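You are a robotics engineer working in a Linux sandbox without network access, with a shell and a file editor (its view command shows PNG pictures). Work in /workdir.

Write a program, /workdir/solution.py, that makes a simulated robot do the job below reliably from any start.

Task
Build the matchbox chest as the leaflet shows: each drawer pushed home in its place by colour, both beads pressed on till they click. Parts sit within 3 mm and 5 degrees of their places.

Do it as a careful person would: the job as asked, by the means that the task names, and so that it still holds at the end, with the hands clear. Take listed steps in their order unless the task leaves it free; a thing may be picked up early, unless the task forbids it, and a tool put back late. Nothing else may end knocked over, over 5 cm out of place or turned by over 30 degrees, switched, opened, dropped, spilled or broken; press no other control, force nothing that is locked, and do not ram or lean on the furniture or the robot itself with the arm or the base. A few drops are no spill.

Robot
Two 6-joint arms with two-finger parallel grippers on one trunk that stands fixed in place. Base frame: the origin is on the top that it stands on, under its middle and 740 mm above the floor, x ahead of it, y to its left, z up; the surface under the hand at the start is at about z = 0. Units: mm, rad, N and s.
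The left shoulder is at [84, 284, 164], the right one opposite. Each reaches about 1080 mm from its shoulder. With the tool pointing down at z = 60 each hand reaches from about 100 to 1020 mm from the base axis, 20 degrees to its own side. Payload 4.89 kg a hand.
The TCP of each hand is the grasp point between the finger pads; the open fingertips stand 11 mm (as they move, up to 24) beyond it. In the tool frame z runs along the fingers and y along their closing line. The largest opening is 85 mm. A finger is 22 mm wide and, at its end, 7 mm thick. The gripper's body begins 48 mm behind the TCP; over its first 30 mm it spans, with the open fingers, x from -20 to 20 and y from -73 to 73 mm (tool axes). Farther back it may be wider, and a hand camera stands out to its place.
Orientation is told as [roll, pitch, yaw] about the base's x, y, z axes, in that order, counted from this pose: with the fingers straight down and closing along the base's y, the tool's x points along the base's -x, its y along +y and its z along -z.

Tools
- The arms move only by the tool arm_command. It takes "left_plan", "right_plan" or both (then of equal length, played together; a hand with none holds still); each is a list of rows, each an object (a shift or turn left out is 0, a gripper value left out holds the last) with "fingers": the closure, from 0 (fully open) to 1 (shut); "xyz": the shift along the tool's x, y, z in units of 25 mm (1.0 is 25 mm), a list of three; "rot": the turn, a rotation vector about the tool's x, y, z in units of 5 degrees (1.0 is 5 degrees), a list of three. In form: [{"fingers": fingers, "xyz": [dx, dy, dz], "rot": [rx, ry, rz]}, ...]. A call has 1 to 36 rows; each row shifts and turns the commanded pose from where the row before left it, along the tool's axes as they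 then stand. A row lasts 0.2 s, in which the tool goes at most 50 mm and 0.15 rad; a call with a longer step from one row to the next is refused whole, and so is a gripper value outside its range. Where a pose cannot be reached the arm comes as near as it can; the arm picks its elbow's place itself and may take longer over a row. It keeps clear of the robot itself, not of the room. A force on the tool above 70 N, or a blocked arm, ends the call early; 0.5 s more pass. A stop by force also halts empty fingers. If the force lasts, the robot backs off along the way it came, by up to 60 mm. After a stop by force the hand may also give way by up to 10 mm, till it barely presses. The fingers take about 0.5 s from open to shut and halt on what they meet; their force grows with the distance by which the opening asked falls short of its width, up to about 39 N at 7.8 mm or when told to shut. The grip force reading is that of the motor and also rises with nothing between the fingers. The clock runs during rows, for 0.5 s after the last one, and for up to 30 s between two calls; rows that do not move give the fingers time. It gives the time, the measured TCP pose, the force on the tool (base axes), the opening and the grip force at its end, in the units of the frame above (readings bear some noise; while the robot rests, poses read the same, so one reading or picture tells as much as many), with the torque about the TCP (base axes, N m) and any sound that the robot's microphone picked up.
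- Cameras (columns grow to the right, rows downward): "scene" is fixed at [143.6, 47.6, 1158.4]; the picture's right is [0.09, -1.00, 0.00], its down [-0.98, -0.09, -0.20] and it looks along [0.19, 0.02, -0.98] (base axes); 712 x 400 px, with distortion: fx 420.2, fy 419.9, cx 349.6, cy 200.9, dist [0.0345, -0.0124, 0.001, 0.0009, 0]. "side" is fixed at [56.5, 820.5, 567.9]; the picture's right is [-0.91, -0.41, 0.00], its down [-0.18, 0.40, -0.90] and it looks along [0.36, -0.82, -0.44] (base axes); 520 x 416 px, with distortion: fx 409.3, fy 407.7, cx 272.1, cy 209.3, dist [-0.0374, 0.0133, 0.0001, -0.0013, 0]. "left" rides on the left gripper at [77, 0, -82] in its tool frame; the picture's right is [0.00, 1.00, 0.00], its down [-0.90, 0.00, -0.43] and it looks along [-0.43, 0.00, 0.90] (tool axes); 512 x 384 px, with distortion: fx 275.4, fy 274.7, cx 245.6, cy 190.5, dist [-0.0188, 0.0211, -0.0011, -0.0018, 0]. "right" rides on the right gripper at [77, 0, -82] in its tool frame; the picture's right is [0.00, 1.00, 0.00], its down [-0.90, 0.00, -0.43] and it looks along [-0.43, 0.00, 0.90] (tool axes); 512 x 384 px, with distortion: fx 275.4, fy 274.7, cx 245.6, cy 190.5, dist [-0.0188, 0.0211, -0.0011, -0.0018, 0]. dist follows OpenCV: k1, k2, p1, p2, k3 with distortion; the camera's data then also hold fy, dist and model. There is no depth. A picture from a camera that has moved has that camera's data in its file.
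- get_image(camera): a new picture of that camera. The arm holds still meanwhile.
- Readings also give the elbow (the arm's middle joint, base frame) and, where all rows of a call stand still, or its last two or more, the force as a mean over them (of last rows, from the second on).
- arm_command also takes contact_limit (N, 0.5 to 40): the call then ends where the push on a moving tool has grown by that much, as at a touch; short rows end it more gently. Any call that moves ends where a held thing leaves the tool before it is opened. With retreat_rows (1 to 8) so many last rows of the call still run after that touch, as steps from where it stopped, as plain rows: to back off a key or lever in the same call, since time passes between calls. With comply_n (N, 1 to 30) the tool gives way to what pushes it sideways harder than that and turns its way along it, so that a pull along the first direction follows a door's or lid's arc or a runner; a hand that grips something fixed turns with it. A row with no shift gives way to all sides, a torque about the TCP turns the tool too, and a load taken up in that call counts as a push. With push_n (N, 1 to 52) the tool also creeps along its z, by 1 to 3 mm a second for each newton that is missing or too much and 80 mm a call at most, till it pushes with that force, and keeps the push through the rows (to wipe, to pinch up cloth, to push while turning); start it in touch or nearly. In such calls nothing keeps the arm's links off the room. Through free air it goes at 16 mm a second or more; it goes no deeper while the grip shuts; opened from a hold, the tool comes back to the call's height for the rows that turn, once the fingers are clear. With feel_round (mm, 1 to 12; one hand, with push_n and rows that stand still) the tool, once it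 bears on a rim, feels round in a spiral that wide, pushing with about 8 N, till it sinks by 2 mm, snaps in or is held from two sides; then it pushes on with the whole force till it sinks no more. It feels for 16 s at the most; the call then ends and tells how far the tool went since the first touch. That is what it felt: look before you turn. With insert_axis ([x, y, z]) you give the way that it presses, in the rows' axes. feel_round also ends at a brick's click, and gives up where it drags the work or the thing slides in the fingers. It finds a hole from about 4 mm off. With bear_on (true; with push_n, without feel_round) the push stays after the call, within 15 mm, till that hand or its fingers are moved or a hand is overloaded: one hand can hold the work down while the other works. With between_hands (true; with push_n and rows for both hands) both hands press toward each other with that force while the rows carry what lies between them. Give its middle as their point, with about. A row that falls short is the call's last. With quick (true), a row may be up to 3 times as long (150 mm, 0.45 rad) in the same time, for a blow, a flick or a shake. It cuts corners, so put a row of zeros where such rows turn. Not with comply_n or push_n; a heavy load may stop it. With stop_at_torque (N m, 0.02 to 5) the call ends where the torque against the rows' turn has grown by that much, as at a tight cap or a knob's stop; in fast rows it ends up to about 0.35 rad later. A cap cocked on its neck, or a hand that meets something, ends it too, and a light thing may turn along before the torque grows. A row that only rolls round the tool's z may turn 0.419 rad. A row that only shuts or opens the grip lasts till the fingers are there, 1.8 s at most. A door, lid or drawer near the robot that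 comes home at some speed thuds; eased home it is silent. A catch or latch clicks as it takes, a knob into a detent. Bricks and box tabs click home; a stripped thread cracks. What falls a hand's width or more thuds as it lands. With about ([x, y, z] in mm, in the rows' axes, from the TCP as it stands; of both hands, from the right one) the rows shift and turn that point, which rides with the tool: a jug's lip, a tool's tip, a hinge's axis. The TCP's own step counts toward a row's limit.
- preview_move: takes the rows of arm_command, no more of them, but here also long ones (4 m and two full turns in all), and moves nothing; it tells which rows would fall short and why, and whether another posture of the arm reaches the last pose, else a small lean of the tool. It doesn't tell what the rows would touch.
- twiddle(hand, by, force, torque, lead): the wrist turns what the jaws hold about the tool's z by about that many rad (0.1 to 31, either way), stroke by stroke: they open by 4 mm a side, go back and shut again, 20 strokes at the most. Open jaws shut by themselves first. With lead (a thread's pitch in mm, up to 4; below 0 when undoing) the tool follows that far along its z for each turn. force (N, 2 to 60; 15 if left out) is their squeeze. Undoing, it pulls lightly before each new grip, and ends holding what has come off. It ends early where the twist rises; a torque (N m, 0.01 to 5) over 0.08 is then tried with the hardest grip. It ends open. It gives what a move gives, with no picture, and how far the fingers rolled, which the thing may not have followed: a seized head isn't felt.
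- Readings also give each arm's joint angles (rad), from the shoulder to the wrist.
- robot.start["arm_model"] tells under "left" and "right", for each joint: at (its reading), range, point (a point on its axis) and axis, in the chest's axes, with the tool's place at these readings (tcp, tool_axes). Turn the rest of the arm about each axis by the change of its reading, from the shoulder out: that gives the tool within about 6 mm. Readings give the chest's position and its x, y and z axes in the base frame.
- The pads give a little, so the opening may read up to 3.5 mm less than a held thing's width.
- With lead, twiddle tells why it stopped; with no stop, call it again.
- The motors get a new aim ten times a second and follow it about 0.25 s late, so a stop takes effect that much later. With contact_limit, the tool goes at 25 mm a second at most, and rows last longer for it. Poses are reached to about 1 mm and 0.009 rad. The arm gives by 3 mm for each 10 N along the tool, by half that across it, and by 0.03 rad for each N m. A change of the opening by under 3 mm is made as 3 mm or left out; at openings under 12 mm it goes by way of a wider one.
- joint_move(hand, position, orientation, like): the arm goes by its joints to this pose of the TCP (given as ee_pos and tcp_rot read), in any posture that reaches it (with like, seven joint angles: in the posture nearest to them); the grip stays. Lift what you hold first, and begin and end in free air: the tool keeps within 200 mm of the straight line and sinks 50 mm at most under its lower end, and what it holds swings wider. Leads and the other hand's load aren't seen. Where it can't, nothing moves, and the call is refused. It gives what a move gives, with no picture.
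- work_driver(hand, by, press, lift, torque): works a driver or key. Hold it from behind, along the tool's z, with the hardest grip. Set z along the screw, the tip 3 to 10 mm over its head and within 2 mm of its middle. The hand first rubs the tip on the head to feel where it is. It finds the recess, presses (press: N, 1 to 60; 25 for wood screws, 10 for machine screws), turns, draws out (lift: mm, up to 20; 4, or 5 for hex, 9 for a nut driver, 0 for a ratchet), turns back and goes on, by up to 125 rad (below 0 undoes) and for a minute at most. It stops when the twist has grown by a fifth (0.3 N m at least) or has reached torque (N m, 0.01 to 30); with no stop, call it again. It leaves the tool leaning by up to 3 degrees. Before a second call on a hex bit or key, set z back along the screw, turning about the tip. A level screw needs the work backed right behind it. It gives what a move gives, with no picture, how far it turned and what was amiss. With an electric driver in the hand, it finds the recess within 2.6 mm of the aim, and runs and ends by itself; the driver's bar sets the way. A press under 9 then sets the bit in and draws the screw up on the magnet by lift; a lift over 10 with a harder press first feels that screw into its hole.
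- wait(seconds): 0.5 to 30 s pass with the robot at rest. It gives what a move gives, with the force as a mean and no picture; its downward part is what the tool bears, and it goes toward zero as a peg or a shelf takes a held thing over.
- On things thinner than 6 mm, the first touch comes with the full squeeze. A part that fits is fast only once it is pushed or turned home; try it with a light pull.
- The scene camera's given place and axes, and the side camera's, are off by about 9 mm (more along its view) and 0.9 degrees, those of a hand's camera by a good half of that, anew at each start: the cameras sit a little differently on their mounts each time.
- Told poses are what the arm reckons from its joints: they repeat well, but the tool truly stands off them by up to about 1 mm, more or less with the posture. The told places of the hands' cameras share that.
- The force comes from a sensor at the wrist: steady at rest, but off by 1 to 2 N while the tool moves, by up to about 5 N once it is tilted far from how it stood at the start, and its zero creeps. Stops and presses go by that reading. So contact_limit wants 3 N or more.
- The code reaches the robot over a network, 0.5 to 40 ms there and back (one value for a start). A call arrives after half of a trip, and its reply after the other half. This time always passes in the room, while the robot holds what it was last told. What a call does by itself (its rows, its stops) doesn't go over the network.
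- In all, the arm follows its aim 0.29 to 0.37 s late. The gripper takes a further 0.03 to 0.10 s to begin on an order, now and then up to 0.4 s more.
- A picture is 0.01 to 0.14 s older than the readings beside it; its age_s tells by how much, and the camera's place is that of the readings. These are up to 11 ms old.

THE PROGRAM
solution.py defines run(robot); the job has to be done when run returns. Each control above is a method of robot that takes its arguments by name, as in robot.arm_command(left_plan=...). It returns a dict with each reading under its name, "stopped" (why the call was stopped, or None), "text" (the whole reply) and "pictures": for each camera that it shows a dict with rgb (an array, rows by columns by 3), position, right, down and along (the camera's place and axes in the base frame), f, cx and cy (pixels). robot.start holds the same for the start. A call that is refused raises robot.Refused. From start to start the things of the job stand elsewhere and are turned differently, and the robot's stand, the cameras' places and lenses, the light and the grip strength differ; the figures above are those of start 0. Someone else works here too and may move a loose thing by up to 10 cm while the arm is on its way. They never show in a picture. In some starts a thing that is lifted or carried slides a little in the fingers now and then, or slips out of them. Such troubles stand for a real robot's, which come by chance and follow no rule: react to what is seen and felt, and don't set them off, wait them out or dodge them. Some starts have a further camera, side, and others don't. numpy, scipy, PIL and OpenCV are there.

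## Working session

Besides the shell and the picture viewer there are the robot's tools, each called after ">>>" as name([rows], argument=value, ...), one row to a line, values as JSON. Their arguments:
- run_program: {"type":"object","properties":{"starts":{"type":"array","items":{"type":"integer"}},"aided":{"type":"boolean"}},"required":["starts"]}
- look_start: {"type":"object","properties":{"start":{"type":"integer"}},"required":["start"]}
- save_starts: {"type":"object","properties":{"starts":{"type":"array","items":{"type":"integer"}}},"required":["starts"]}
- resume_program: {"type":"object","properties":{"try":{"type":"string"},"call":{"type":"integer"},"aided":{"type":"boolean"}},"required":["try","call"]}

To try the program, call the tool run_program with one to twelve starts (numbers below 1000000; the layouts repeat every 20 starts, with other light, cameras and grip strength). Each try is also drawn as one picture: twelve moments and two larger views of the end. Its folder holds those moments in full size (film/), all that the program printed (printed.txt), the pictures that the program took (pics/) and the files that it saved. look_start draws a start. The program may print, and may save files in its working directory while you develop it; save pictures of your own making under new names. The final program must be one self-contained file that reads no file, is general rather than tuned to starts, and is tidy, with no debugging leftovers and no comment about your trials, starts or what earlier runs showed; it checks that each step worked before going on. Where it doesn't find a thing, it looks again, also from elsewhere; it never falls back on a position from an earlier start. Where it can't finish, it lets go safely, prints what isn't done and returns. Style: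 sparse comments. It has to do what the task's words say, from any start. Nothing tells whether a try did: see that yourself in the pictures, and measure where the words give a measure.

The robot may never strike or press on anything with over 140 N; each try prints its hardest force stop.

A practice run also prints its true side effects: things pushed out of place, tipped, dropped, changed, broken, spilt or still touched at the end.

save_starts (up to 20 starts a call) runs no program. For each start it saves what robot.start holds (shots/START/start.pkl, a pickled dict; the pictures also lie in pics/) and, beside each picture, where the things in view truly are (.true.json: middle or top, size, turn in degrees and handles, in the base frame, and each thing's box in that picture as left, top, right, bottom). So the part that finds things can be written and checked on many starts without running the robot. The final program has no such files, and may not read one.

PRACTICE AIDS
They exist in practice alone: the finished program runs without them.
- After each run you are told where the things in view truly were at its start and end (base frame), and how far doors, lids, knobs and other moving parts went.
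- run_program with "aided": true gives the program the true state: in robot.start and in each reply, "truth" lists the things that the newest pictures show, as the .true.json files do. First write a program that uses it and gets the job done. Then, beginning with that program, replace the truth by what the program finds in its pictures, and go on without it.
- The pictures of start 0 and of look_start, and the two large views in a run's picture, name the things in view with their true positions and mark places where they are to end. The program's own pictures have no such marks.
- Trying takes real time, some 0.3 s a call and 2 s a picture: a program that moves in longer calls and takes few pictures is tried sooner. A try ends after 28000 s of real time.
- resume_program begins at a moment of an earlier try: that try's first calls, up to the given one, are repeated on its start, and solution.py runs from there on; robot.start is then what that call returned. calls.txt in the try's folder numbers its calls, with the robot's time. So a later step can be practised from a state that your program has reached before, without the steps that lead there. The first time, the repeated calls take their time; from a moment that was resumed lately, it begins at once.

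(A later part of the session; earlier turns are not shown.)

```bash
cd /workdir && cat src/a_geo.py src/b_parts.py
```

```text
"""Build the matchbox chest: three storeys, top, beads, crest, then the drawers by colour.

Units are mm and degrees. A pose is a 4 x 4 matrix in the base frame. Every part has the axes
that it takes in the finished chest: x to the back, y to the left, z up, origin under its middle.
"""
from collections import Counter, namedtuple
from contextlib import suppress
from functools import lru_cache
from itertools import chain, combinations, islice, product
from types import SimpleNamespace

import cv2
import numpy as np
from scipy.optimize import differential_evolution, least_squares, linprog
from scipy.spatial import ConvexHull, KDTree
from scipy.spatial.transform import Rotation


# ---------------------------------------------------------------- poses and solids

DOWN = np.diag([-1.0, 1.0, -1.0])
inv = np.linalg.inv
norm = np.linalg.norm


def pose(p=(0, 0, 0), R=None):
    T = np.eye(4)
    T[:3, 3] = p
    if R is not None:
        T[:3, :3] = R
    return T


def shift(x=0.0, y=0.0, z=0.0):
    return pose((x, y, z))


def turn(axis, angle):
    return pose(R=Rotation.from_euler(axis, angle, degrees=True).as_matrix())


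def twist(x):
    """Pose from a shift and a rotation vector."""
    return pose(x[:3], Rotation.from_rotvec(x[3:], degrees=True).as_matrix())


def apply(T, points):
    return np.asarray(points, float) @ T[:3, :3].T + T[:3, 3]


def tool_pose(p, yaw, lean=0.0, roll=0.0):
    """Fingers down, camera on the -x side; lean tips the hand towards its camera."""
    return pose(p, Rotation.from_euler("ZXY", [yaw, roll, -lean], degrees=True).as_matrix() @ DOWN)


def tool_angles(T):
    yaw, roll, lean = Rotation.from_matrix(T[:3, :3] @ DOWN).as_euler("ZXY", degrees=True)
    return np.array([yaw, -lean, roll])


def turn_between(A, B):
    """Rotation vector (rad, in A's axes) that takes A to B."""
    return Rotation.from_matrix(A[:3, :3].T @ B[:3, :3]).as_rotvec()


def gap(A, B):
    return norm(A[:3, 3] - B[:3, 3]), np.degrees(norm(turn_between(A, B)))


def alike(A, B, distance, angle):
    return np.less(gap(A, B), (distance, angle)).all()


def heading(T):
    return np.degrees(np.arctan2(T[1, 0] - T[0, 1], T[0, 0] + T[1, 1]))


def wrap(angle):
    return (angle + 180) % 360 - 180


def along(a, b, step):
    n = max(1, int(round(norm(b - a) / step)))
    return a + np.outer((np.arange(n) + 0.5) / n, b - a)


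class Solid:
    """Convex hull of some points, with its planes and its edges."""

    def __init__(self, points):
        points = np.asarray(points, float)
        hull = ConvexHull(points)
        self.corners = points[hull.vertices]
        self.planes = np.unique(hull.equations.round(6), axis=0)
        self.edges = []
        for i, neighbours in enumerate(hull.neighbors):
            for k, j in enumerate(neighbours):
                first, second = hull.equations[[i, j], :3]
                if i < j and first @ second < 0.9999:
                    self.edges.append((*points[np.delete(hull.simplices[i], k)], first, second))
        self.facets = points[hull.simplices]

    def distance(self, points):
        """Lower bound of the distance, negative inside."""
        return (points @ self.planes[:, :3].T + self.planes[:, 3]).max(-1)

    def hides(self, points, eye, margin):
        depth = points @ self.planes[:, :3].T + self.planes[:, 3] - margin
        rate = (eye - points) @ self.planes[:, :3].T + 1e-9
        enter = np.where(rate < 0, -depth / rate, 0).max(1)
        leave = np.where(rate > 0, -depth / rate, 1).min(1)
        return enter < leave

    def skin(self, step):
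        """Points about step apart all over the surface."""
        points = []
        for a, b, c in self.facets:
            n = int(2 * max(norm(b - a), norm(c - a), norm(c - b)) / step) + 1
            i, j = np.triu_indices(n + 1)
            points.append(a + np.outer(i / n, b - a) + np.outer(1 - j / n, c - a))
        points = np.vstack(points)
        _, first = np.unique(np.floor(points / step), axis=0, return_index=True)
        return np.vstack([self.corners, points[first]])


def box(x, y, z):
    """Each side is a half width or a (from, to) pair."""
    return Solid(list(product(*[(-s, s) if np.isscalar(s) else s for s in (x, y, z)])))


def lathe(profile, y=0.0, n=16):
    angles = np.arange(n) * 2 * np.pi / n
    return Solid([(r * np.cos(a), y + r * np.sin(a), z) for r, z in profile for a in angles])


def tip_length(opening):
    """How far the fingertips stand beyond the TCP."""
    return np.interp(opening, [0, 21, 42, 53, 64, 75, 85], [24.2, 24.3, 22.5, 20.6, 18.1, 14.9, 11.2])


@lru_cache(None)
def finger_solids(opening):
    half, tip = opening / 2, tip_length(opening)
    solids = [Solid([(a * x, b * y, z) for a in (-1, 1) for b in (-1, 1)
                     for x, y, z in ((15, 16, -48), (20, 24, -60), (20, 24, -101))])]
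    for s in (-1, 1):
        outlines = (
            (11, [(half, tip), (half + 7, tip), (half, tip - 38), (half + 7, tip - 38)]),
            (8, [(half + 7, tip - 5), (half + 12, tip - 6), (half + 14, tip - 38), (half + 7, tip - 38)]),
            (14, [(half + 1, tip - 37), (half + 15, tip - 37), (half + 34, tip - 46), (half + 34, tip - 58),
                  (half + 3, tip - 58)]),
            (20, [(half + 1, tip - 43), (half + 15, tip - 40), (half + 18, tip - 50), (5, -66), (5, -90), (30, -90)]),
            (15, [(half + 20, tip - 46), (half + 34, tip - 46), (half / 3 + 58, -92), (30, -92)]),
        )
        solids += [Solid([(x, s * y, z) for x in (-w, w) for y, z in outline]) for w, outline in outlines]
    return solids


@lru_cache(None)
def hand_skin(opening):
    outline = ((62, -90), (89, -79), (102, -103), (76, -117), (38, -126))
    camera = Solid([(x, y, z) for y in (-17, 17) for x, z in outline])
    bulk = [camera, box((-55, -28), 20, (-118, -82)), lathe([(39, -101), (39, -190)]), lathe([(55, -190), (55, -300)])]
    fingers = [solid.skin(5) for solid in finger_solids(opening)]
    return np.vstack(fingers + [solid.skin(step) for solid, step in zip(bulk, (6, 8, 12, 20))])


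# ---------------------------------------------------------------- the kit

BOARD_TOP = 12.0
POST_Y, POST_TOP = 57.5, 112.0
BAY_Y = 25.0
LEAFLET_ROWS = (("blue", "green"), ("red", "blue"), ("green", "red"))  # bottom up, left then right
X, Y, Z = np.eye(3)
RING = np.c_[np.cos(np.arange(12) * np.pi / 6), np.sin(np.arange(12) * np.pi / 6), np.zeros(12)]


def window(centre, normal, across, width, height):
    """A rectangular hole in a face, as its outline and the face's normal."""
    up = np.cross(normal, across)
    return np.array([centre + a * across * width / 2 + b * up * height / 2
                     for a, b in ((-1, -1), (1, -1), (1, 1), (-1, 1))]), normal


def post_holes(height):
    return [window(y * Y + z * Z, n, X, 7.7, 7.7) for y in (-POST_Y, POST_Y) for z, n in ((0, -Z), (height, Z))]


def cues(dark, light, normal, sign=1):
    """Pairs of places that tell one side from another: the first is darker (sign 1) or it is not (-1)."""
    return [(*a, *b, *normal, sign) for a, b in zip(*np.broadcast_arrays(dark, light))]


class Shape:
    """Solids with their colour (None: the part's own), holes in the first one, and the ways to rest.

    Each of these, upright first, has one footprint: an axis, the tips about it, and a step of yaw.
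    """

    def __init__(self, pieces, holes=(), cues=(), rests=(), step=4.0):
        self.solids = [solid for solid, _ in pieces]
        self.colours = [colour for _, colour in pieces]
        self.cues = np.reshape(cues, (-1, 10))
        self.rests = [[turn("z", yaw) @ turn(axis, tip) for tip in tips for yaw in range(0, 360, spin)]
                      for axis, tips, spin in rests]
        self.lies = [turn(axis, tip) for axis, tips, _ in rests for tip in tips]
        self.skin = np.vstack([solid.skin(step) for solid in self.solids])
        self.corners = np.vstack([solid.corners for solid in self.solids])
        self.middle = (self.solids[0].corners.min(0) + self.solids[0].corners.max(0)) / 2
        self.radius = norm(self.corners - self.middle, axis=1).max()
        rows = []
        for k, solid in enumerate(self.solids):
            for a, b, first, second in solid.edges:
                rows += [(*p, *(b - a) / norm(b - a), *first, *second, *(first + second), k, 0)
                         for p in along(a, b, step)]
        for outline, normal in holes:
            for a, b in zip(outline, np.roll(outline, -1, 0)):
                inward = outline.mean(0) - (a + b) / 2
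                trim = (b - a) * (0.12 if norm(b - a) < 10 else 0.04)
                rows += [(*p, *(b - a) / norm(b - a), *normal, *normal, *inward / norm(inward), 0, 1)
                         for p in along(a + trim, b - trim, min(step, norm(b - a) / 4))]
        rows = np.array(rows)
        self.point, self.tangent, self.first, self.second, self.outward = np.split(rows[:, :15], 5, axis=1)
        self.piece, self.hole = rows[:, 15].astype(int), rows[:, 16] > 0
        self.sharp = (self.first * self.second).sum(1) < 0.3


POST = [(3.1, 12), (3.1, POST_TOP - 3), (2.2, POST_TOP - 0.9), (0.8, POST_TOP)]
PLINTH = Shape([(box(37, 74, (0, 12)), None), (lathe(POST, -POST_Y), "wood"), (lathe(POST, POST_Y), "wood")],
               rests=[("x", [0], 360)])

BAYS = np.array([(29, y, 20.5) for y in (-43, -37, -31, -19, -13, -7, 7, 13, 19, 31, 37, 43)])
PILLARS = np.sign(BAYS) * (29, 57, 19)
STOREY = Shape([(box(29, 66, (0, 27)), None)],
               post_holes(27) + [window(-29 * X + y * Y + 13.5 * Z, -X, Y, 47.6, 22.2) for y in (-BAY_Y, BAY_Y)],
               cues(BAYS - 58 * X, PILLARS - 58 * X, -X) + cues(BAYS, PILLARS, X, -1),
               [("x", [0], 180), ("y", [90, -90], 360), ("x", [90, -90], 180)])

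SLOT = np.array([(18, y, 9) for y in range(-10, 11, 4)])
TOP = Shape([(box(29.5, 72, (0, 9)), None)], post_holes(9) + [window(18 * X + 9 * Z, Z, X, 5.6, 30.6)],
            cues(SLOT, SLOT - 8 * X, Z) + cues(SLOT - 36 * X, SLOT - 28 * X, Z, -1),
            [("x", [0], 180), ("x", [90, -90], 180)])

GABLE = Solid([(x, s * y, z) for x in (-2.6, 2.6) for s in (-1, 1) for y, z in ((36, 8), (36, 12.5), (9, 40))])
CREST = Shape([(GABLE, None), (box(2.5, 14.5, (0, 8)), None)],
              rests=[("x", [0], 360), ("y", [90], 180), ("x", [134.5, -134.5, 180], 360)], step=2.5)

BEAD = Shape([(lathe([(6.2, 0), (8, 2.2), (8, 11.5), (4, 16)], n=20), None)], [(3.3 * RING[::2], -Z)],
             rests=[("y", [0], 360), ("y", [90, 139], 6), ("y", [180], 360)], step=2.5)


def knob(*profile):
    return Solid([(x, r * c, 10 + r * s) for c, s, _ in RING for x, r in profile]), "yellow"


DRAWER = Shape([(box((-27, 26.6), 23.2, (0, 20)), None), knob((-31, 2), (-33, 4.4), (-35.5, 4.4), (-37.3, 1.5))],
               [window(20 * Z, Z, X, 48.2, 42)],
               cues([(-34, y, 11) for y in (-16, -13, 13, 16)], 1.2 * RING[::3] + (-34, 0, 11), 0 * Z),
               [("x", [0], 90), ("x", [90, -90], 180), ("y", [90], 360), ("x", [180], 90)], 3.0)
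KNOB = Shape([knob((-31.5, 2), (-33.3, 4), (-35, 4), (-36.8, 1.5))], step=1.5)  # as it shows in a shaded bay


class Part:
    def __init__(self, name, shape, colour, T=None):
        self.name, self.shape, self.colour, self.T = name, shape, colour, T
        self.placed, self.tries = False, 0
        self.tumbled = False  # it may lie any way up
        self.misses = []  # poses of the hand at which it got no hold
        self.grain = None  # of its upper face, when it was first picked up

    @property
    def middle(self):
        return apply(self.T, self.shape.middle)

    def turned(self, by):
        """Its pose if it were turned about its middle."""
        return self.T @ shift(*self.shape.middle) @ by @ shift(*-self.shape.middle)
```

```bash
cd /workdir && cat src/c_vision.py
```

```text
# ---------------------------------------------------------------- seeing

HUES = {"red": (-15, 11), "green": (80, 165), "blue": (195, 250),
        "brown": (12, 27), "wood": (26, 64), "warm": (-10, 45)}
LEEWAY = np.array([1, 1, 1, 0.25, 0.25, 0.25])  # of a told camera pose


def sample(image, pixels):
    pixels = np.ascontiguousarray(pixels, np.float32)
    return cv2.remap(image, pixels, None, cv2.INTER_LINEAR, borderMode=cv2.BORDER_REPLICATE)


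def ramp(value, zero, one):
    return np.clip((value - zero) / (one - zero), 0, 1)


class Camera:
    """How a hand's camera differs from what is told of it."""

    def __init__(self):
        self.correction = np.eye(4)
        self.cast = np.ones(3, np.float32)


class View:
    def __init__(self, picture, camera, tool, opening):
        self.rgb, self.camera, self.tool = picture["rgb"], camera, tool
        self.fingers = finger_solids(int(round(opening)))
        self.focal = np.array([picture["f"], picture.get("fy", picture["f"])])
        self.centre = np.array([picture["cx"], picture["cy"]])
        self.dist = np.array(picture.get("dist", np.zeros(5)), float)
        u, _, v = np.linalg.svd(np.array([picture["right"], picture["down"], picture["along"]]).T)
        self.told = pose(picture["position"], u @ v)
        self.signals = {}

    @property
    def eye(self):
        return self.told @ self.camera.correction

    def project(self, points):
        """Pixels of the points, and whether they lie in the picture."""
        local = apply(inv(self.eye), points)
        x, y = np.clip(np.moveaxis(local[..., :2] / np.maximum(local[..., 2:], 1), -1, 0), -1.3, 1.3)
        k1, k2, p1, p2, k3 = self.dist
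        r = x * x + y * y
        radial = 1 + r * (k1 + r * (k2 + r * k3))
        pixels = np.stack([x * radial + 2 * p1 * x * y + p2 * (r + 2 * x * x),
                           y * radial + 2 * p2 * x * y + p1 * (r + 2 * y * y)], -1) * self.focal + self.centre
        size = np.array(self.rgb.shape[1::-1])
        return pixels, (abs(pixels - size / 2) < size / 2 - 6).all(-1) & (local[..., 2] > 20)

    def rays(self, pixels):
        """Directions through the pixels, in the camera's axes."""
        K = np.c_[np.diag([*self.focal, 0])[:, :2], [*self.centre, 1]]
        flat = cv2.undistortPoints(np.asarray(pixels, float).reshape(-1, 1, 2), K, self.dist)[:, 0]
        return np.c_[flat, np.ones(len(flat))]

    def hidden(self, points, others=(), margin=1.0):
        """Which points lie behind the fingers or behind other parts."""
        eye = self.eye[:3, 3]
        sight = points.mean(0) - eye
        reach = norm(points - points.mean(0), axis=1).max()
        groups = [(self.fingers, self.tool, margin)]
        for other in others:
            t = np.clip((other.middle - eye) @ sight / (sight @ sight), 0, 1)
            if norm(eye + t * sight - other.middle) < other.shape.radius + reach:
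                groups.append((other.shape.solids, other.T, -0.6))
        result = np.zeros(len(points), bool)
        for solids, T, grown in groups:
            local, source = apply(inv(T), points), apply(inv(T), eye)
            for solid in solids:
                result |= solid.hides(local, source, grown)
        return result

    def open_sky(self):
        """Small picture that is 0 on the fingers."""
        if "sky" not in self.signals:
            h, w = self.rgb.shape[:2]
            grid = np.stack(np.meshgrid(np.arange(0, w, 8), np.arange(0, h, 8)), -1)
            free = ~self.hidden(apply(self.eye, 300 * self.rays(grid)), margin=2.5)
            self.signals["sky"] = free.reshape(grid.shape[:2]).astype(np.float32)
        return self.signals["sky"]

    def silhouette(self, corners):
        """Picture of a quarter of the size that is 1 on the solid with these corners."""
        outline = cv2.convexHull((4 * self.project(corners)[0]).astype(np.int32))
        return cv2.fillConvexPoly(np.zeros(self.rgb[::4, ::4].shape[:2], np.float32), outline, 1, shift=4)

    def signal(self, colour):
        """How strongly each pixel shows the colour: 0 on grey and on other hues."""
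        if colour not in self.signals:
            rgb = self.rgb.astype(np.float32) / self.camera.cast
            hue, saturation, _ = cv2.split(cv2.cvtColor(cv2.GaussianBlur(rgb, (0, 0), 0.8), cv2.COLOR_RGB2HSV))
            hue = (hue + 60) % 360 - 60
            if colour == "yellow":
                match = ramp(hue, 32, 38) * ramp(hue, 75, 65) * ramp(hue + 40 * saturation, 56, 63)
            else:
                low, high = HUES[colour]
                match = ramp(hue, low - 3, low + 3) * ramp(hue, high + 3, high - 3)
            self.signals[colour] = (rgb.max(2) * match * ramp(saturation, 0.07, 0.2)).astype(np.float32)
        return self.signals[colour]


def calibrate(camera, views):
    """Find the camera's colour cast and its true place on the hand; give the points that this triangulates."""
    pixels = np.vstack([cv2.blur(v.rgb, (3, 3))[130::4, ::4].reshape(-1, 3) for v in views]).astype(np.float32)
    pixels = pixels[pixels.mean(1) > 35]
    camera.cast = np.median(pixels / pixels.mean(1, keepdims=True), 0)

    sift = cv2.SIFT_create(3000, contrastThreshold=0.012, enable_precise_upscale=True)
    features = []
    for view in views:
        free = cv2.resize(view.open_sky(), view.rgb.shape[1::-1]) > 0.99
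        keys, descriptors = sift.detectAndCompute(cv2.cvtColor(view.rgb, cv2.COLOR_RGB2GRAY), free.astype(np.uint8))
        features.append((view.rays([k.pt for k in keys]), descriptors, [k.size for k in keys]))
    pairs = []
    for i, j in combinations(range(len(views)), 2):
        for m, n in cv2.BFMatcher().knnMatch(features[i][1], features[j][1], k=2):
            if m.distance < 0.75 * n.distance and features[i][2][m.queryIdx] < 8:
                pairs.append((i, j, *features[i][0][m.queryIdx], *features[j][0][m.trainIdx]))
    pairs = np.array(pairs)
    told = np.array([v.told for v in views])

    def triangulate(x, pairs):
        """x: the camera's correction, then each view's own small error."""
        A, B = (told @ [twist(x[:6] + own * LEEWAY) for own in x[6:].reshape(-1, 6)])[pairs[:, :2].T.astype(int)]
        a, b = (np.einsum("nij,nj->ni", C[:, :3, :3], ray) for C, ray in ((A, pairs[:, 2:5]), (B, pairs[:, 5:])))
        base, across = B[:, :3, 3] - A[:, :3, 3], np.cross(a, b)
        slopes = [np.einsum("nji,nj->ni", C[:, :3, :2], np.cross(base, ray)) for C, ray in ((A, b), (B, a))]
        miss = views[0].focal[0] * (across * base).sum(1) / norm(np.hstack(slopes), axis=1)
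        depth = (np.cross(base, b) * across).sum(1) / (across * across).sum(1)
        return miss, A[:, :3, 3] + a * depth[:, None], depth

    x = np.zeros(6 + 6 * len(views))
    for limit, scale, prior in ((20, 5, 1e4), (15, 3, 1e4), (8, 2, 1e4), *((5, s, 1) for s in np.geomspace(2, 0.4, 6))):
        miss, points, depth = triangulate(x, pairs)
        good = (abs(miss) < limit) & (depth > 100) & (points[:, 2] > -60) & (points[:, 2] < 300)
        miss, points = miss[good], points[good]
        J = np.stack([triangulate(x + step, pairs[good])[0] - miss for step in 0.01 * np.eye(len(x))], 1) / 0.01
        weight = 1 / (1 + (miss / scale) ** 2) ** 2
        stiffness = np.where(np.arange(len(x)) < 6, 1e-3, prior)
        x -= np.linalg.solve(J.T @ (J * weight[:, None]) + np.diag(stiffness), J.T @ (weight * miss) + stiffness * x)
    camera.correction = twist(x[:6])
    return points[abs(miss) < 0.5]


def in_sight(part, T, view, others, points, pieces):
    """Which of these points of the part lie in the picture with nothing before them."""
    shape, eye = part.shape, apply(inv(T), view.eye[:3, 3])
    seen = view.project(apply(T, points))[1]
    for k, solid in enumerate(shape.solids if len(shape.solids) > 1 else ()):
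        seen &= (pieces == k) | ~solid.hides(points, eye, 0.7)
    return seen & ~view.hidden(apply(T, points), others) if seen.any() else seen


def visible_edges(part, T, view, others):
    """The edge points worth measuring in this view, and the way from each to its darker side."""
    shape = part.shape
    sight = apply(inv(T), view.eye[:3, 3]) - shape.point
    sight /= norm(sight, axis=1, keepdims=True)
    swap = (shape.second @ T[2, :3] > shape.first @ T[2, :3])[:, None]
    upper, lower = np.where(swap, shape.second, shape.first), np.where(swap, shape.first, shape.second)
    a, b = (sight * upper).sum(1), (sight * lower).sum(1)
    outline = (a * b < 0) & (~shape.sharp | (np.maximum(a, b) > 0.28))
    crease = shape.sharp & (upper @ T[2, :3] > 0.6) & (a > 0.28) & (b > 0)
    side_on = abs((sight * shape.tangent).sum(1)) < 0.95
    chosen = np.flatnonzero(np.where(shape.hole, a > 0.3, outline | crease) & side_on)
    chosen = chosen[in_sight(part, T, view, others, shape.point[chosen], shape.piece[chosen])]
    for other in others if part.placed else ():
        if other.placed and other.shape in (STOREY, TOP):
            chosen = chosen[other.shape.solids[0].distance(apply(inv(other.T) @ T, shape.point[chosen])) > 1.5]
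    return chosen, np.where(crease[:, None], lower - upper, shape.outward)[chosen]


def measure_edges(part, T, view, chosen, outward, reach):
    """For each edge point: pixels to the edge seen, its contrast, and pixels per mm of a shift."""
    shape = part.shape
    points = apply(T, shape.point[chosen])
    pixels = view.project(points)[0]
    slope = np.stack([view.project(points + 0.1 * axis)[0] - pixels for axis in (X, Y, Z)], -1) * 10
    tangent = np.einsum("nij,nj->ni", slope, shape.tangent[chosen] @ T[:3, :3].T)
    tangent /= norm(tangent, axis=1, keepdims=True)
    normal = tangent[:, ::-1] * (1, -1)
    gradient = np.einsum("ni,nij->nj", normal, slope)
    sign = np.sign((gradient * (outward @ T[:3, :3].T)).sum(1))[:, None]
    normal, gradient = normal * sign, gradient * sign

    span = int(2 * max(2.0, reach * np.median(norm(gradient, axis=1))))
    steps = np.arange(-span - 8, span + 9) / 2
    lines = [pixels[:, None] + steps[:, None] * normal[:, None] + side * tangent[:, None] for side in (-1.2, 0, 1.2)]
    strength = np.zeros(lines[0].shape[:2], np.float32)
    for k in np.unique(shape.piece[chosen]):
        rows = shape.piece[chosen] == k
        strength[rows] = sum(sample(view.signal(shape.colours[k] or part.colour), line[rows]) for line in lines) / 3
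    mean = cv2.blur(strength, (5, 1))
    inside, outside = mean[:, 5:-11], mean[:, 11:-5]
    contrast = (inside - outside) / (inside + outside + 35)
    best = (contrast * (1 - 0.5 * (steps[8:-8] / steps[-9]) ** 2)).argmax(1)
    rows = np.arange(len(chosen))[:, None]

    profile = sum(sample(view.rgb, line).astype(np.float32) for line in lines)[rows, best[:, None] + np.arange(17)]
    jump = profile[:, 2:6].mean(1) - profile[:, 11:15].mean(1)
    fall = np.maximum(np.einsum("nkc,nc->nk", profile[:, 2:-4] - profile[:, 4:-2], jump), 0)
    fall = np.maximum(fall - 0.5 * fall.max(1, keepdims=True), 0) + 1e-6
    offset = steps[8 + best] + fall @ np.arange(-5, 6) / 2 / fall.sum(1)
    return offset, contrast[rows[:, 0], best], gradient


def fit(part, T, views, others, reaches, give, riders=()):
    """Move the part from T, by about `give` (its own axes), till its edges lie on those in the views.

    Riders move with it and count as well. Gives the pose and the share of the edges that were found.
    """
    anchor, middle, share = T, shift(*part.shape.middle), 0.0
    members = [(part, shift())] + [(rider, inv(part.T) @ rider.T) for rider in riders]
    stiffness = np.diag(1 / np.array(give, float) ** 2)
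    for reach in reaches:
        found = []
        for view, (member, place) in product(views, members):
            chosen, outward = visible_edges(member, T @ place, view, [other for other in others if other is not member])
            if len(chosen) > 4:
                offset, contrast, gradient = measure_edges(member, T @ place, view, chosen, outward, reach)
                gradient = gradient @ T[:3, :3]
                lever = np.radians(np.cross(apply(place, member.shape.point[chosen]) - part.shape.middle, gradient))
                found.append(np.c_[offset, ramp(contrast, 0.1, 0.35), gradient, lever])
        if sum(map(len, found)) < 15:
            return T, 0.0
        found = np.vstack(found)
        offset, trust, J = found[:, 0], found[:, 1], found[:, 2:]
        moved = inv(anchor @ middle) @ T @ middle
        moved = np.r_[moved[:3, 3], np.degrees(turn_between(np.eye(4), moved))]
        step = np.zeros(6)
        for scale in np.geomspace(max(1.0, reach * np.median(norm(J[:, :3], axis=1))), max(0.5, reach / 5), 6):
            weight = trust / (1 + ((offset - J @ step) / scale) ** 2) / max(1.0, scale) ** 2 / 2
            step = np.linalg.solve(J.T @ (J * weight[:, None]) + stiffness, J.T @ (weight * offset) - stiffness @ moved)
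        T = T @ middle @ twist(step) @ inv(middle)
        share = np.mean(trust * np.exp(-((offset - J @ step) / 1.2) ** 2))
    return T, share


def cues_in_sight(part, T, view, others):
    cues, piece = part.shape.cues, len(part.shape.solids) - 1
    sight = apply(inv(T), view.eye[:3, 3]) - cues[:, :3]
    facing = (sight * cues[:, 6:9]).sum(1) >= 0.45 * norm(sight, axis=1) * norm(cues[:, 6:9], axis=1)
    dark, light = (in_sight(part, T, view, others, points, piece) for points in (cues[:, :3], cues[:, 3:6]))
    return cues[facing & dark & light]


def evidence(part, T, views, others=()):
    """From -1 to 1: do the views show the part this way round? 0 where they can't tell."""
    votes = [np.zeros(6)]
    for view in views:
        seen = cues_in_sight(part, T, view, others)
        if len(seen):
            signal = view.signal(part.shape.colours[-1] or part.colour)
            dark, light = sample(signal, view.project(apply(T, [seen[:, :3], seen[:, 3:6]]))[0]) + 10
            votes.append(seen[:, 9] * (2 * ramp(dark / light, 0.75, 0.45) - 1))
    return np.concatenate(votes).mean()


def grain(part, T, views, others):
    """The tones of the matchsticks in the upper face, as a unit vector; zeros if that face isn't in sight."""
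    x, y = np.mgrid[-27:13:0.44, -52:52:2.0]
    face, total = apply(T, np.dstack([x, y, 0 * x + 2 * part.shape.middle[2]])), 0 * x
    for view in views:
        sight = view.eye[:3, 3] - face.mean((0, 1))
        if sight @ T[:3, 2] > 0.35 * norm(sight):
            pixels, inside = view.project(face)
            inside &= ~view.hidden(face.reshape(-1, 3), others, 4).reshape(x.shape)
            tone = cv2.blur(np.log(sample(view.rgb[..., 1].astype(np.float32), pixels) + 10), (5, 5))
            tone -= cv2.blur(tone, (1, 15))
            total += inside * np.clip(tone / (np.median(abs(tone)) + 1e-6), -2, 2)
    return total.ravel() / max(norm(total), 1e-6)


def right_face_up(part, views, others):
    """Of the two poses in which a storey or the top looks alike, the one that agrees with its grain."""
    def agreement(T):
        seen = grain(part, T, views, others)
        return (seen @ part.grain - 0.4) * seen.any()

    return max(part.T, part.turned(turn("x", 180)), key=agreement)


def bore_seen(centre, axes, views, others):
    """For each way that a bead's axis may point, how plainly the views show the dark bore at its foot."""
    across = np.cross(axes, (0.01, 0.02, 1))
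    across /= norm(across, axis=1, keepdims=True)
    disc = RING[:, :1] * across[:, None] + RING[:, 1:2] * np.cross(axes, across)[:, None]
    mouths, votes = centre - 8 * axes, np.zeros(len(axes))
    for view in views:
        red, sight = view.rgb[..., 0].astype(np.float32) + 1, centre - view.eye[:3, 3]
        dark, light = (sample(red, view.project(mouths[:, None] + r * disc)[0]) for r in (1.6, 4.9))
        facing = ramp(axes @ sight / norm(sight), 0.2, 0.4) * ~view.hidden(mouths, others)
        votes += facing * ramp(dark.mean(1) / np.percentile(light, 25, axis=1), 0.9, 0.4)
    return votes


def fit_bead(part, T, views, others):
    """A bead's outline tells where it lies, its bore how it is tipped; with no bore in sight it stands upright."""
    upright = shift(*apply(T, BEAD.middle) - BEAD.middle)
    T, share = fit(part, upright, views, others, (7, 3, 1.5), (5, 5, 5, 0.01, 0.01, 0.01))
    centre, turns = apply(T, BEAD.middle), np.vstack(BEAD.rests[1:])
    votes = bore_seen(centre, turns[:, :3, 2], views, others)
    dbg('bore', round(votes.max(), 2))  #DEV
    if votes.max() > 0.12:
        tipped = shift(*centre) @ turns[votes.argmax()] @ shift(*-BEAD.middle)
        tipped, tipped_share = fit(part, tipped, views, others, (3, 1.5), (3, 3, 3, 0.01, 0.01, 0.01))
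        if tipped_share + 0.2 * votes.max() > share - 0.06:
            return tipped, max(share, tipped_share)
    return T, share


def plan_view(colour, views, cells):
    """For each cell, the share of the views in which it shows the colour."""
    votes, seen = np.zeros((2, *cells.shape[:2]), np.float32)
    for view in views:
        pixels, inside = view.project(cells)
        inside &= sample(view.open_sky(), pixels / 8) > 0.99
        votes += inside * ramp(sample(view.signal(colour), pixels), 12, 35)
        seen += inside
    return votes / np.maximum(seen, 1.5)


def footprints(share, outline, cell):
    """Cells and turns at which the outline matches the plan view, the best first."""
    size = int((norm(outline, axis=1).max() + 13) / cell)
    grid = np.stack(np.mgrid[-size:size + 1, -size:size + 1], -1) * cell
    planes = ConvexHull(outline).equations
    yaws = np.arange(0, 180, 6 if size * cell > 33 else 180)
    matches = []
    for yaw in yaws:
        distance = (grid @ turn("z", yaw)[:2, :2] @ planes[:, :2].T + planes[:, 2]).max(-1)
        body, rim = np.clip(-distance, -2, 2) + 2, np.maximum(distance - 2, 0) * (distance < 12)
        kernel = body / body.sum() - 0.7 * rim / rim.sum()
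        matches.append(cv2.filter2D(share, -1, kernel, borderType=cv2.BORDER_CONSTANT))
    best, which = np.max(matches, 0), np.argmax(matches, 0)
    peaks = np.argwhere((best == cv2.dilate(best, np.ones((13, 13)))) & (best > 0.3))
    return [(i, j, yaws[which[i, j]]) for i, j in sorted(peaks, key=lambda p: -best[tuple(p)])]
```

```bash
cd /workdir && cat src/d_world.py src/f_grips.py
```

```text
# ---------------------------------------------------------------- what stands where

BASES = {"left": np.array([60.0, 420.0]), "right": np.array([60.0, -420.0])}
TRUNK = Shape([(solid, None) for solid in (lathe([(53, 0), (53, 92)]), box((-60, 79), 29, (87, 115)),
                                           box((-30, 45), 32, (0, 700)))], step=50)
PEDESTAL = Shape([(lathe([(78, 0), (78, 240)]), None)], step=50)
BOARD = Shape([(box((-165, 135), 420, (-BOARD_TOP, 0)), None)], step=50)  # these about the plinth
CRADLE = Shape([(box(45, 82, (0, 9)), None)], step=50)
STAND = Shape([(box(10, 22.5, (0, 8)), None)], step=50)
STAND_PLACE = shift(-105, 345)
BESIDE_BOARD = Shape([(box((-175, -35), (-700, -495), (-12, 18)), None),
                      (box((-400, -190), (-700, -530), (-12, 85)), None)], step=50)
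WALL_AND_SHELF = Shape([(box((340, 700), 1500, (-12, 900)), None), (box((20, 340), 1500, (660, 900)), None)], step=500)
LEAFLET_WIDTH = 420.0
TOUCHY = 1.3  # a hand may come this much nearer to the board or the table than to other things


def separation(points, things, limit=30.0):
    """Distance from the points to the things, if under the limit."""
    least, low, high = limit, points.min(0) - limit, points.max(0) + limit
    for thing in things:
        corners = apply(thing.T, thing.shape.corners)
        first, last = corners.min(0), corners.max(0)
        if (first < high).all() and (last > low).all():
            near = apply(inv(thing.T), points[((points > first - limit) & (points < last + limit)).all(1)])
            for solid in thing.shape.solids if len(near) else ():
                least = min(least, solid.distance(near).min() + TOUCHY * (thing.shape is BOARD))
    return least


class World:
    def __init__(self):
        self.plinth = Part("plinth", PLINTH, "brown")
        self.storeys = [Part("storey", STOREY, "wood") for _ in LEAFLET_ROWS]
        self.top = Part("top", TOP, "brown")
        self.crest = Part("crest", CREST, "warm")
        self.beads = [Part("bead", BEAD, "yellow") for _ in range(2)]
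        self.drawers = [Part(f"{colour} drawer", DRAWER, colour) for row in LEAFLET_ROWS for colour in row]
        self.loose = [*self.storeys, self.top, *self.drawers, *self.beads, self.crest]
        self.robot = [Part("trunk", TRUNK, None, shift())]
        self.robot += [Part("arm", PEDESTAL, None, shift(*place)) for place in BASES.values()]
        self.fixed = []
        self.board = self.stand = self.leaflet = None

    def lay_out(self, cloud):
        """Place the board about the plinth, and the leaflet by the points seen behind it."""
        plinth = self.plinth
        if plinth.T[0, 0] < 0:
            plinth.T = plinth.T @ turn("z", 180)
        plinth.placed = True
        self.board = shift(*plinth.T[:2, 3], BOARD_TOP) @ turn("z", heading(plinth.T))
        self.stand = Part("stand", STAND, None, self.board @ STAND_PLACE)
        back = plinth.T[0, 3] + 140
        cloud = cloud[(cloud[:, 0] > back) & (cloud[:, 0] < back + 190) & (cloud[:, 2] > 25) & (cloud[:, 2] < 260)]
        self.cloud = cloud  #DEV
        b, c, a, span = 0, 0, back + 10, self.board[1, 3] + np.array([-90, 90])
        if len(cloud) > 100:
            plane = least_squares(lambda x: cloud[:, 1:] @ x[:2] + x[2] - cloud[:, 0], [0, 0.5, a],
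                                  loss="cauchy", f_scale=2)
            (b, c, a), span = plane.x, cloud[abs(plane.fun) < np.median(abs(plane.fun)) + 3, 1]
        ends = (*span, span.max() - LEAFLET_WIDTH, span.min() + LEAFLET_WIDTH)
        wedge = Solid([(a + b * y + c * z + deep, y, z) for y in (min(ends), max(ends))
                       for deep, z in ((-3.5, 0), (-3.5, 280), (200, 0))])
        self.leaflet = Part("leaflet", Shape([(wedge, None)], step=50), None, shift())
        self.fixed = [Part("board", shape, None, self.board) for shape in (BOARD, CRADLE, BESIDE_BOARD, WALL_AND_SHELF)]
        self.fixed += [self.stand, self.leaflet]

    def others(self, part=None):
        return [other for other in (self.plinth, *self.loose) if other is not part and other.T is not None]

    def stack(self):
        return [part for part in self.others() if part.placed and part.shape in (PLINTH, STOREY, TOP)]

    def covered(self, part, points, margin=0.0):
        """Which points lie over or under the part's body."""
        level = np.concatenate([points[..., :2], np.full_like(points[..., :1], part.middle[2])], -1)
        return part.shape.solids[0].distance(apply(inv(part.T), level)) < margin

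    def ground(self, points, others):
        """Height of what a thing would rest on at these points."""
        if self.board is None:
            return np.full(points.shape[:-1], BOARD_TOP)
        height = BOARD_TOP * self.covered(self.fixed[0], points)
        for other in others:
            if other.shape in (PLINTH, STOREY, TOP):
                top = apply(other.T, other.shape.solids[0].corners)[:, 2].max()
                height = np.maximum(height, top * self.covered(other, points, 0 if other.shape is PLINTH else -4))
        return height

    def open_ground(self, points, wide):
        """Which points lie where a part may be: on or by the board, or on the table round it."""
        if self.board is None:
            return (abs(points[..., 1]) < 300) & (points[..., 0] < 560)
        x, y, _ = np.moveaxis(apply(inv(self.board), points), -1, 0)
        if not wide:
            return (abs(y) < 465) & (x < 190)
        return (abs(y) < 490) & (x < 240) & (self.leaflet.shape.solids[0].distance(points + 10 * Z) > 0)

    def rest(self, shape, xy, turned, others=()):
        """Pose of the shape when it lies at xy, turned so; over a step it tips."""
        T = shift(*xy) @ turned @ shift(*-shape.middle)
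        points = apply(T, shape.skin)
        ground = self.ground(points, others)
        lift, tip = (ground - points[:, 2]).max(), np.zeros(3)
        if np.ptp(ground) > 0 and shape is not BEAD:
            levers = np.c_[np.ones(len(points)), points[:, :2] - xy]
            bounds = [(None, None), (-0.4, 0.4), (-0.4, 0.4)]
            lift, a, b = linprog([1, 0, 0], -levers, points[:, 2] - ground, bounds=bounds).x
            tip = np.array([b, -a, 0])
        return pose((*xy, lift), Rotation.from_rotvec(tip).as_matrix()) @ turned @ shift(*-shape.middle)

    def best_of(self, part, guesses, views, give=(8, 8, 3, 5, 5, 10)):
        """Fit the part from each guess; give the best score and its pose."""
        others = self.others(part)
        spot = apply(guesses[0], [part.shape.middle])
        views = [v for v in views if v.project(spot)[1][0] and not v.hidden(spot)[0]]
        views = sorted(views, key=lambda v: norm(v.eye[:3, 3] - spot))[:7]
        trials = []
        for guess in guesses:
            if part.shape is BEAD:
                T, share = fit_bead(part, guess, views, others)
            else:
                T, share = fit(part, guess, views, others, (7, 3, 1.5), give)
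            upside_down = part.shape in (DRAWER, STOREY, TOP) and T[2, 2] < -0.5
            trials.append((share + 0.2 * evidence(part, T, views, others) - 0.15 * upside_down, T))
        dbg('best', part.name, sorted([round(t[0], 2) for t in trials])[::-1][:4])  #DEV
        return max(trials, key=lambda trial: trial[0])

    def leaning(self, part, views):
        """Guesses at how the part leans on or by the chest: the poses in which it fills its colour's silhouettes."""
        shape, weights = part.shape, {}
        for view in (view for view in views if view.project(self.plinth.middle)[1]):
            weights[view] = weight = 2 * ramp(view.signal(part.colour)[::4, ::4], 12, 35) - 1
            weight *= cv2.resize(view.open_sky(), weight.shape[::-1])
            for other in self.others(part):
                if other.shape is STOREY or other.colour == part.colour:
                    known = view.silhouette(apply(other.T, other.shape.solids[0].corners)) > 0
                    weight[known] = np.clip(weight[known], 0, other.colour != part.colour)

        def at(x, spin=0):
            return self.board @ shift(*x[:3]) @ turn("yxz", x[3:]) @ turn("z", spin) @ shift(*-shape.middle)

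        def mismatch(x):
            corners = apply(at(x), shape.corners)
            return -sum((view.silhouette(corners) * weight).sum() for view, weight in weights.items())

        bounds = [(-140, 170), (-240, 240), (0, 130), (-90, 90), (-90, 90), (-180, 180)]
        for seed in range(5 if weights else 0):
            x = differential_evolution(mismatch, bounds, maxiter=100, popsize=12, polish=False, seed=seed).x
            yield [at(x), at(x, 180)]

    def find(self, part, views, tumbled=False):
        """Search the views for the part; sets its pose, or None."""
        part.T, cell, others, shape = None, 2.5, self.others(part), part.shape
        if shape is CREST:
            score, T = self.best_of(part, [self.board @ STAND_PLACE @ shift(z=1)], views, (2, 2, 1, 2, 2, 2))
            if score > 0.35:
                part.T = T
                return True
        cells = np.moveaxis(np.mgrid[60:700:cell, -760:640:cell, :1], 0, -1)[:, :, 0]
        supports = others if tumbled else ()
        ground = self.ground(cells, supports)
        free = self.open_ground(cells, tumbled)
        for other in others:
            if other.colour == part.colour or shape is CREST and not other.placed:
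                free &= ~self.covered(other, cells, 4)
        places = []
        for turns in shape.rests if tumbled and shape is not BEAD else shape.rests[:1]:
            body = apply(turns[0], shape.solids[0].corners - shape.middle)
            cells[..., 2] = ground - apply(turns[0], shape.corners - shape.middle)[:, 2].min()
            share = plan_view(part.colour, views, cells) * free
            places += [(cells[i, j, :2], yaw, turns) for i, j, yaw in footprints(share, body[:, :2], cell)[:3]]
        best = 0.4 if shape is DRAWER else 0.5
        leaning = self.leaning(part, views) if tumbled and shape in (STOREY, TOP) else ()
        for nudge in ((0, 0), (6, 0), (-6, 0), (0, 6), (0, -6)):
            lying = ([self.rest(shape, xy + nudge, turn("z", yaw) @ turned, supports) for turned in turns]
                     for xy, yaw, turns in places)
            for guesses in chain(lying, leaning):
                score, T = self.best_of(part, guesses, views)
                if score > best and all(norm(apply(T, shape.middle) - other.middle) > 12 for other in others):
                    best, part.T = score + 0.05, T
                if best > 0.75:
                    break
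            if part.T is not None:
                return True
        return False


# ---------------------------------------------------------------- grips and seats

Grip = namedtuple("Grip", "cost tool width")  # tool: the hand's pose in the part's axes
Take = namedtuple("Take", "start grip opening")  # start: the part's pose
Plan = namedtuple("Plan", "arm take spin spot")  # it ends in the seat, turned by spin, or at a spot in the open

# way: the direction in; rim, releases: distances from home at which the part meets its seat and may be let go;
# slack: how much sooner it may stop; beside: a shift that sets it on the rim; steps: of the search for the hole;
# view: yaw and lean of the hand that looks at the seat; share: of the part's edges that show there, at the least
Fitting = namedtuple("Fitting", "way rim releases slack beside spins steps view share")


class Seat:
    def __init__(self, name, pool, support, offset):
        self.name, self.pool, self.support, self.offset = name, pool, support, offset
        self.part, self.done = None, False
        self.fitting = FITTINGS[pool[0].shape]
        self.rim = self.fitting.rim or POST_TOP - offset[2, 3]
        self.entry = self.rim + 5

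    @property
    def home(self):
        return self.support.part.T @ self.offset

    def short_of_home(self, distance):
        return self.home @ shift(*-distance * self.fitting.way)

    def vacate(self, T=None):
        self.part.placed, self.part.T, self.part = False, T, None

    def shortfall(self, T):
        """How far from home a part at this pose is; None if it isn't in the seat."""
        if T is not None:
            offset, way = (inv(self.home) @ T)[:3, 3], self.fitting.way
            if norm(np.cross(offset, way)) < 3 and -4 < -offset @ way < self.rim - 3:
                return -offset @ way
        return None


def grips(point, width, yaws, leans, depths, sides=(0,), cost=0.0):
    """Fingertips by depth past the point and by side beside it; the first of each choice is liked best."""
    found = []
    for (i, yaw), lean, (j, depth), side in product(enumerate(yaws), leans, enumerate(depths), sides):
        tool = tool_pose(point, yaw, lean) @ shift(side, 0, depth - tip_length(width))
        found.append(Grip(cost + i + abs(lean - leans[0]) / 10 + j + abs(side) / (width / 4), tool, width))
    return found


def bite(shape, grip):
    """Area of a finger pad that lies on the shape."""
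    pad = np.mgrid[-10.5:11, :1, -37.5:0].reshape(3, -1).T + (0, grip.width / 2 - 1.5, tip_length(grip.width))
    return max((shape.solids[0].distance(apply(grip.tool, pad * (1, side, 1))) < 0).sum() for side in (1, -1))


ALL_ROUND = [0, *(s * a for a in range(15, 181, 15) for s in (1, -1))][:-1]
LENGTHWISE = (0, 15, -15, 30, -30, 48, -48)
OVER_END = (45, -45, 135, -135)  # two such grips turn a part over, by way of standing it on end
GRIPS = {
    STOREY: grips((0, 0, 13.5), 58, (-90, 90), (0, 12, -12, 25, -25, 40, -40), (4, -3), LENGTHWISE)
    + grips((0, 0, 13.5), 58, (-90, 90), OVER_END, (3,), cost=4),
    TOP: grips((0, 0, 4.5), 59, (-90, 90), (0, 12, -12, 25, -25), (2, -0.5, -3), LENGTHWISE)
    + grips((0, 0, 4.5), 59, (-90, 90), OVER_END, (-6.5,), cost=4),
    CREST: grips((0, 0, 26), 5.2, (-90, 90), (0, 15, -15, 30, -30), (7,))
    + grips((0, 0, 10.25), 72, (0, 180), (90, -90), (1.2,), (0, 6, -6)),
    BEAD: grips((0, 0, 7), 16, (0, 180), ALL_ROUND, (4, 2), (0, 3, -3, 5, -5)),
    DRAWER: grips((-21, 0, 10), 46.4, (0,), (20, 10, 30, 0, 40), (4, 1))
    + grips((0, 0, 10), 46.4, (0, 180), ALL_ROUND, (5, 0), (0, 12, -12), 5)
    + grips((-5.3, 0, 10), 63.9, (90, -90), ALL_ROUND, (5, 1), (0,), 7),
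}
GRIPS = {shape: [grip for grip in choices if bite(shape, grip) > 20] for shape, choices in GRIPS.items()}
FITTINGS = {
    STOREY: Fitting(-Z, None, (0,), 8, None, (0,), (1.3, 1.3), (-90, 0), 0.4),
    TOP: Fitting(-Z, None, (0,), 8, None, (0,), (1.3, 1.3), (-90, 0), 0.4),
    CREST: Fitting(-Z, 8, (0,), 4.5, -6.5 * X, (0, 180), (0.6, 1.0), (0, 28), 0.27),
    BEAD: Fitting(-Z, 10, (2, 3.5, 5), 4, 4.7 * Y, range(0, 360, 30), (0.8, 0.8), (0, 0), 0.4),
    DRAWER: Fitting(X, 53, range(18, 31, 2), 2.5, None, (0,), (1.2, 0.9), (0, 22), 0.33),
}
NUDGES = ((0, 0), (1, 0), (-1, 0), (0, 1), (0, -1), (0, 0), (1, 1), (-1, -1), (1, -1), (-1, 1),
          (0, 0), (2, 0), (-2, 0), (0, 2), (0, -2))
```

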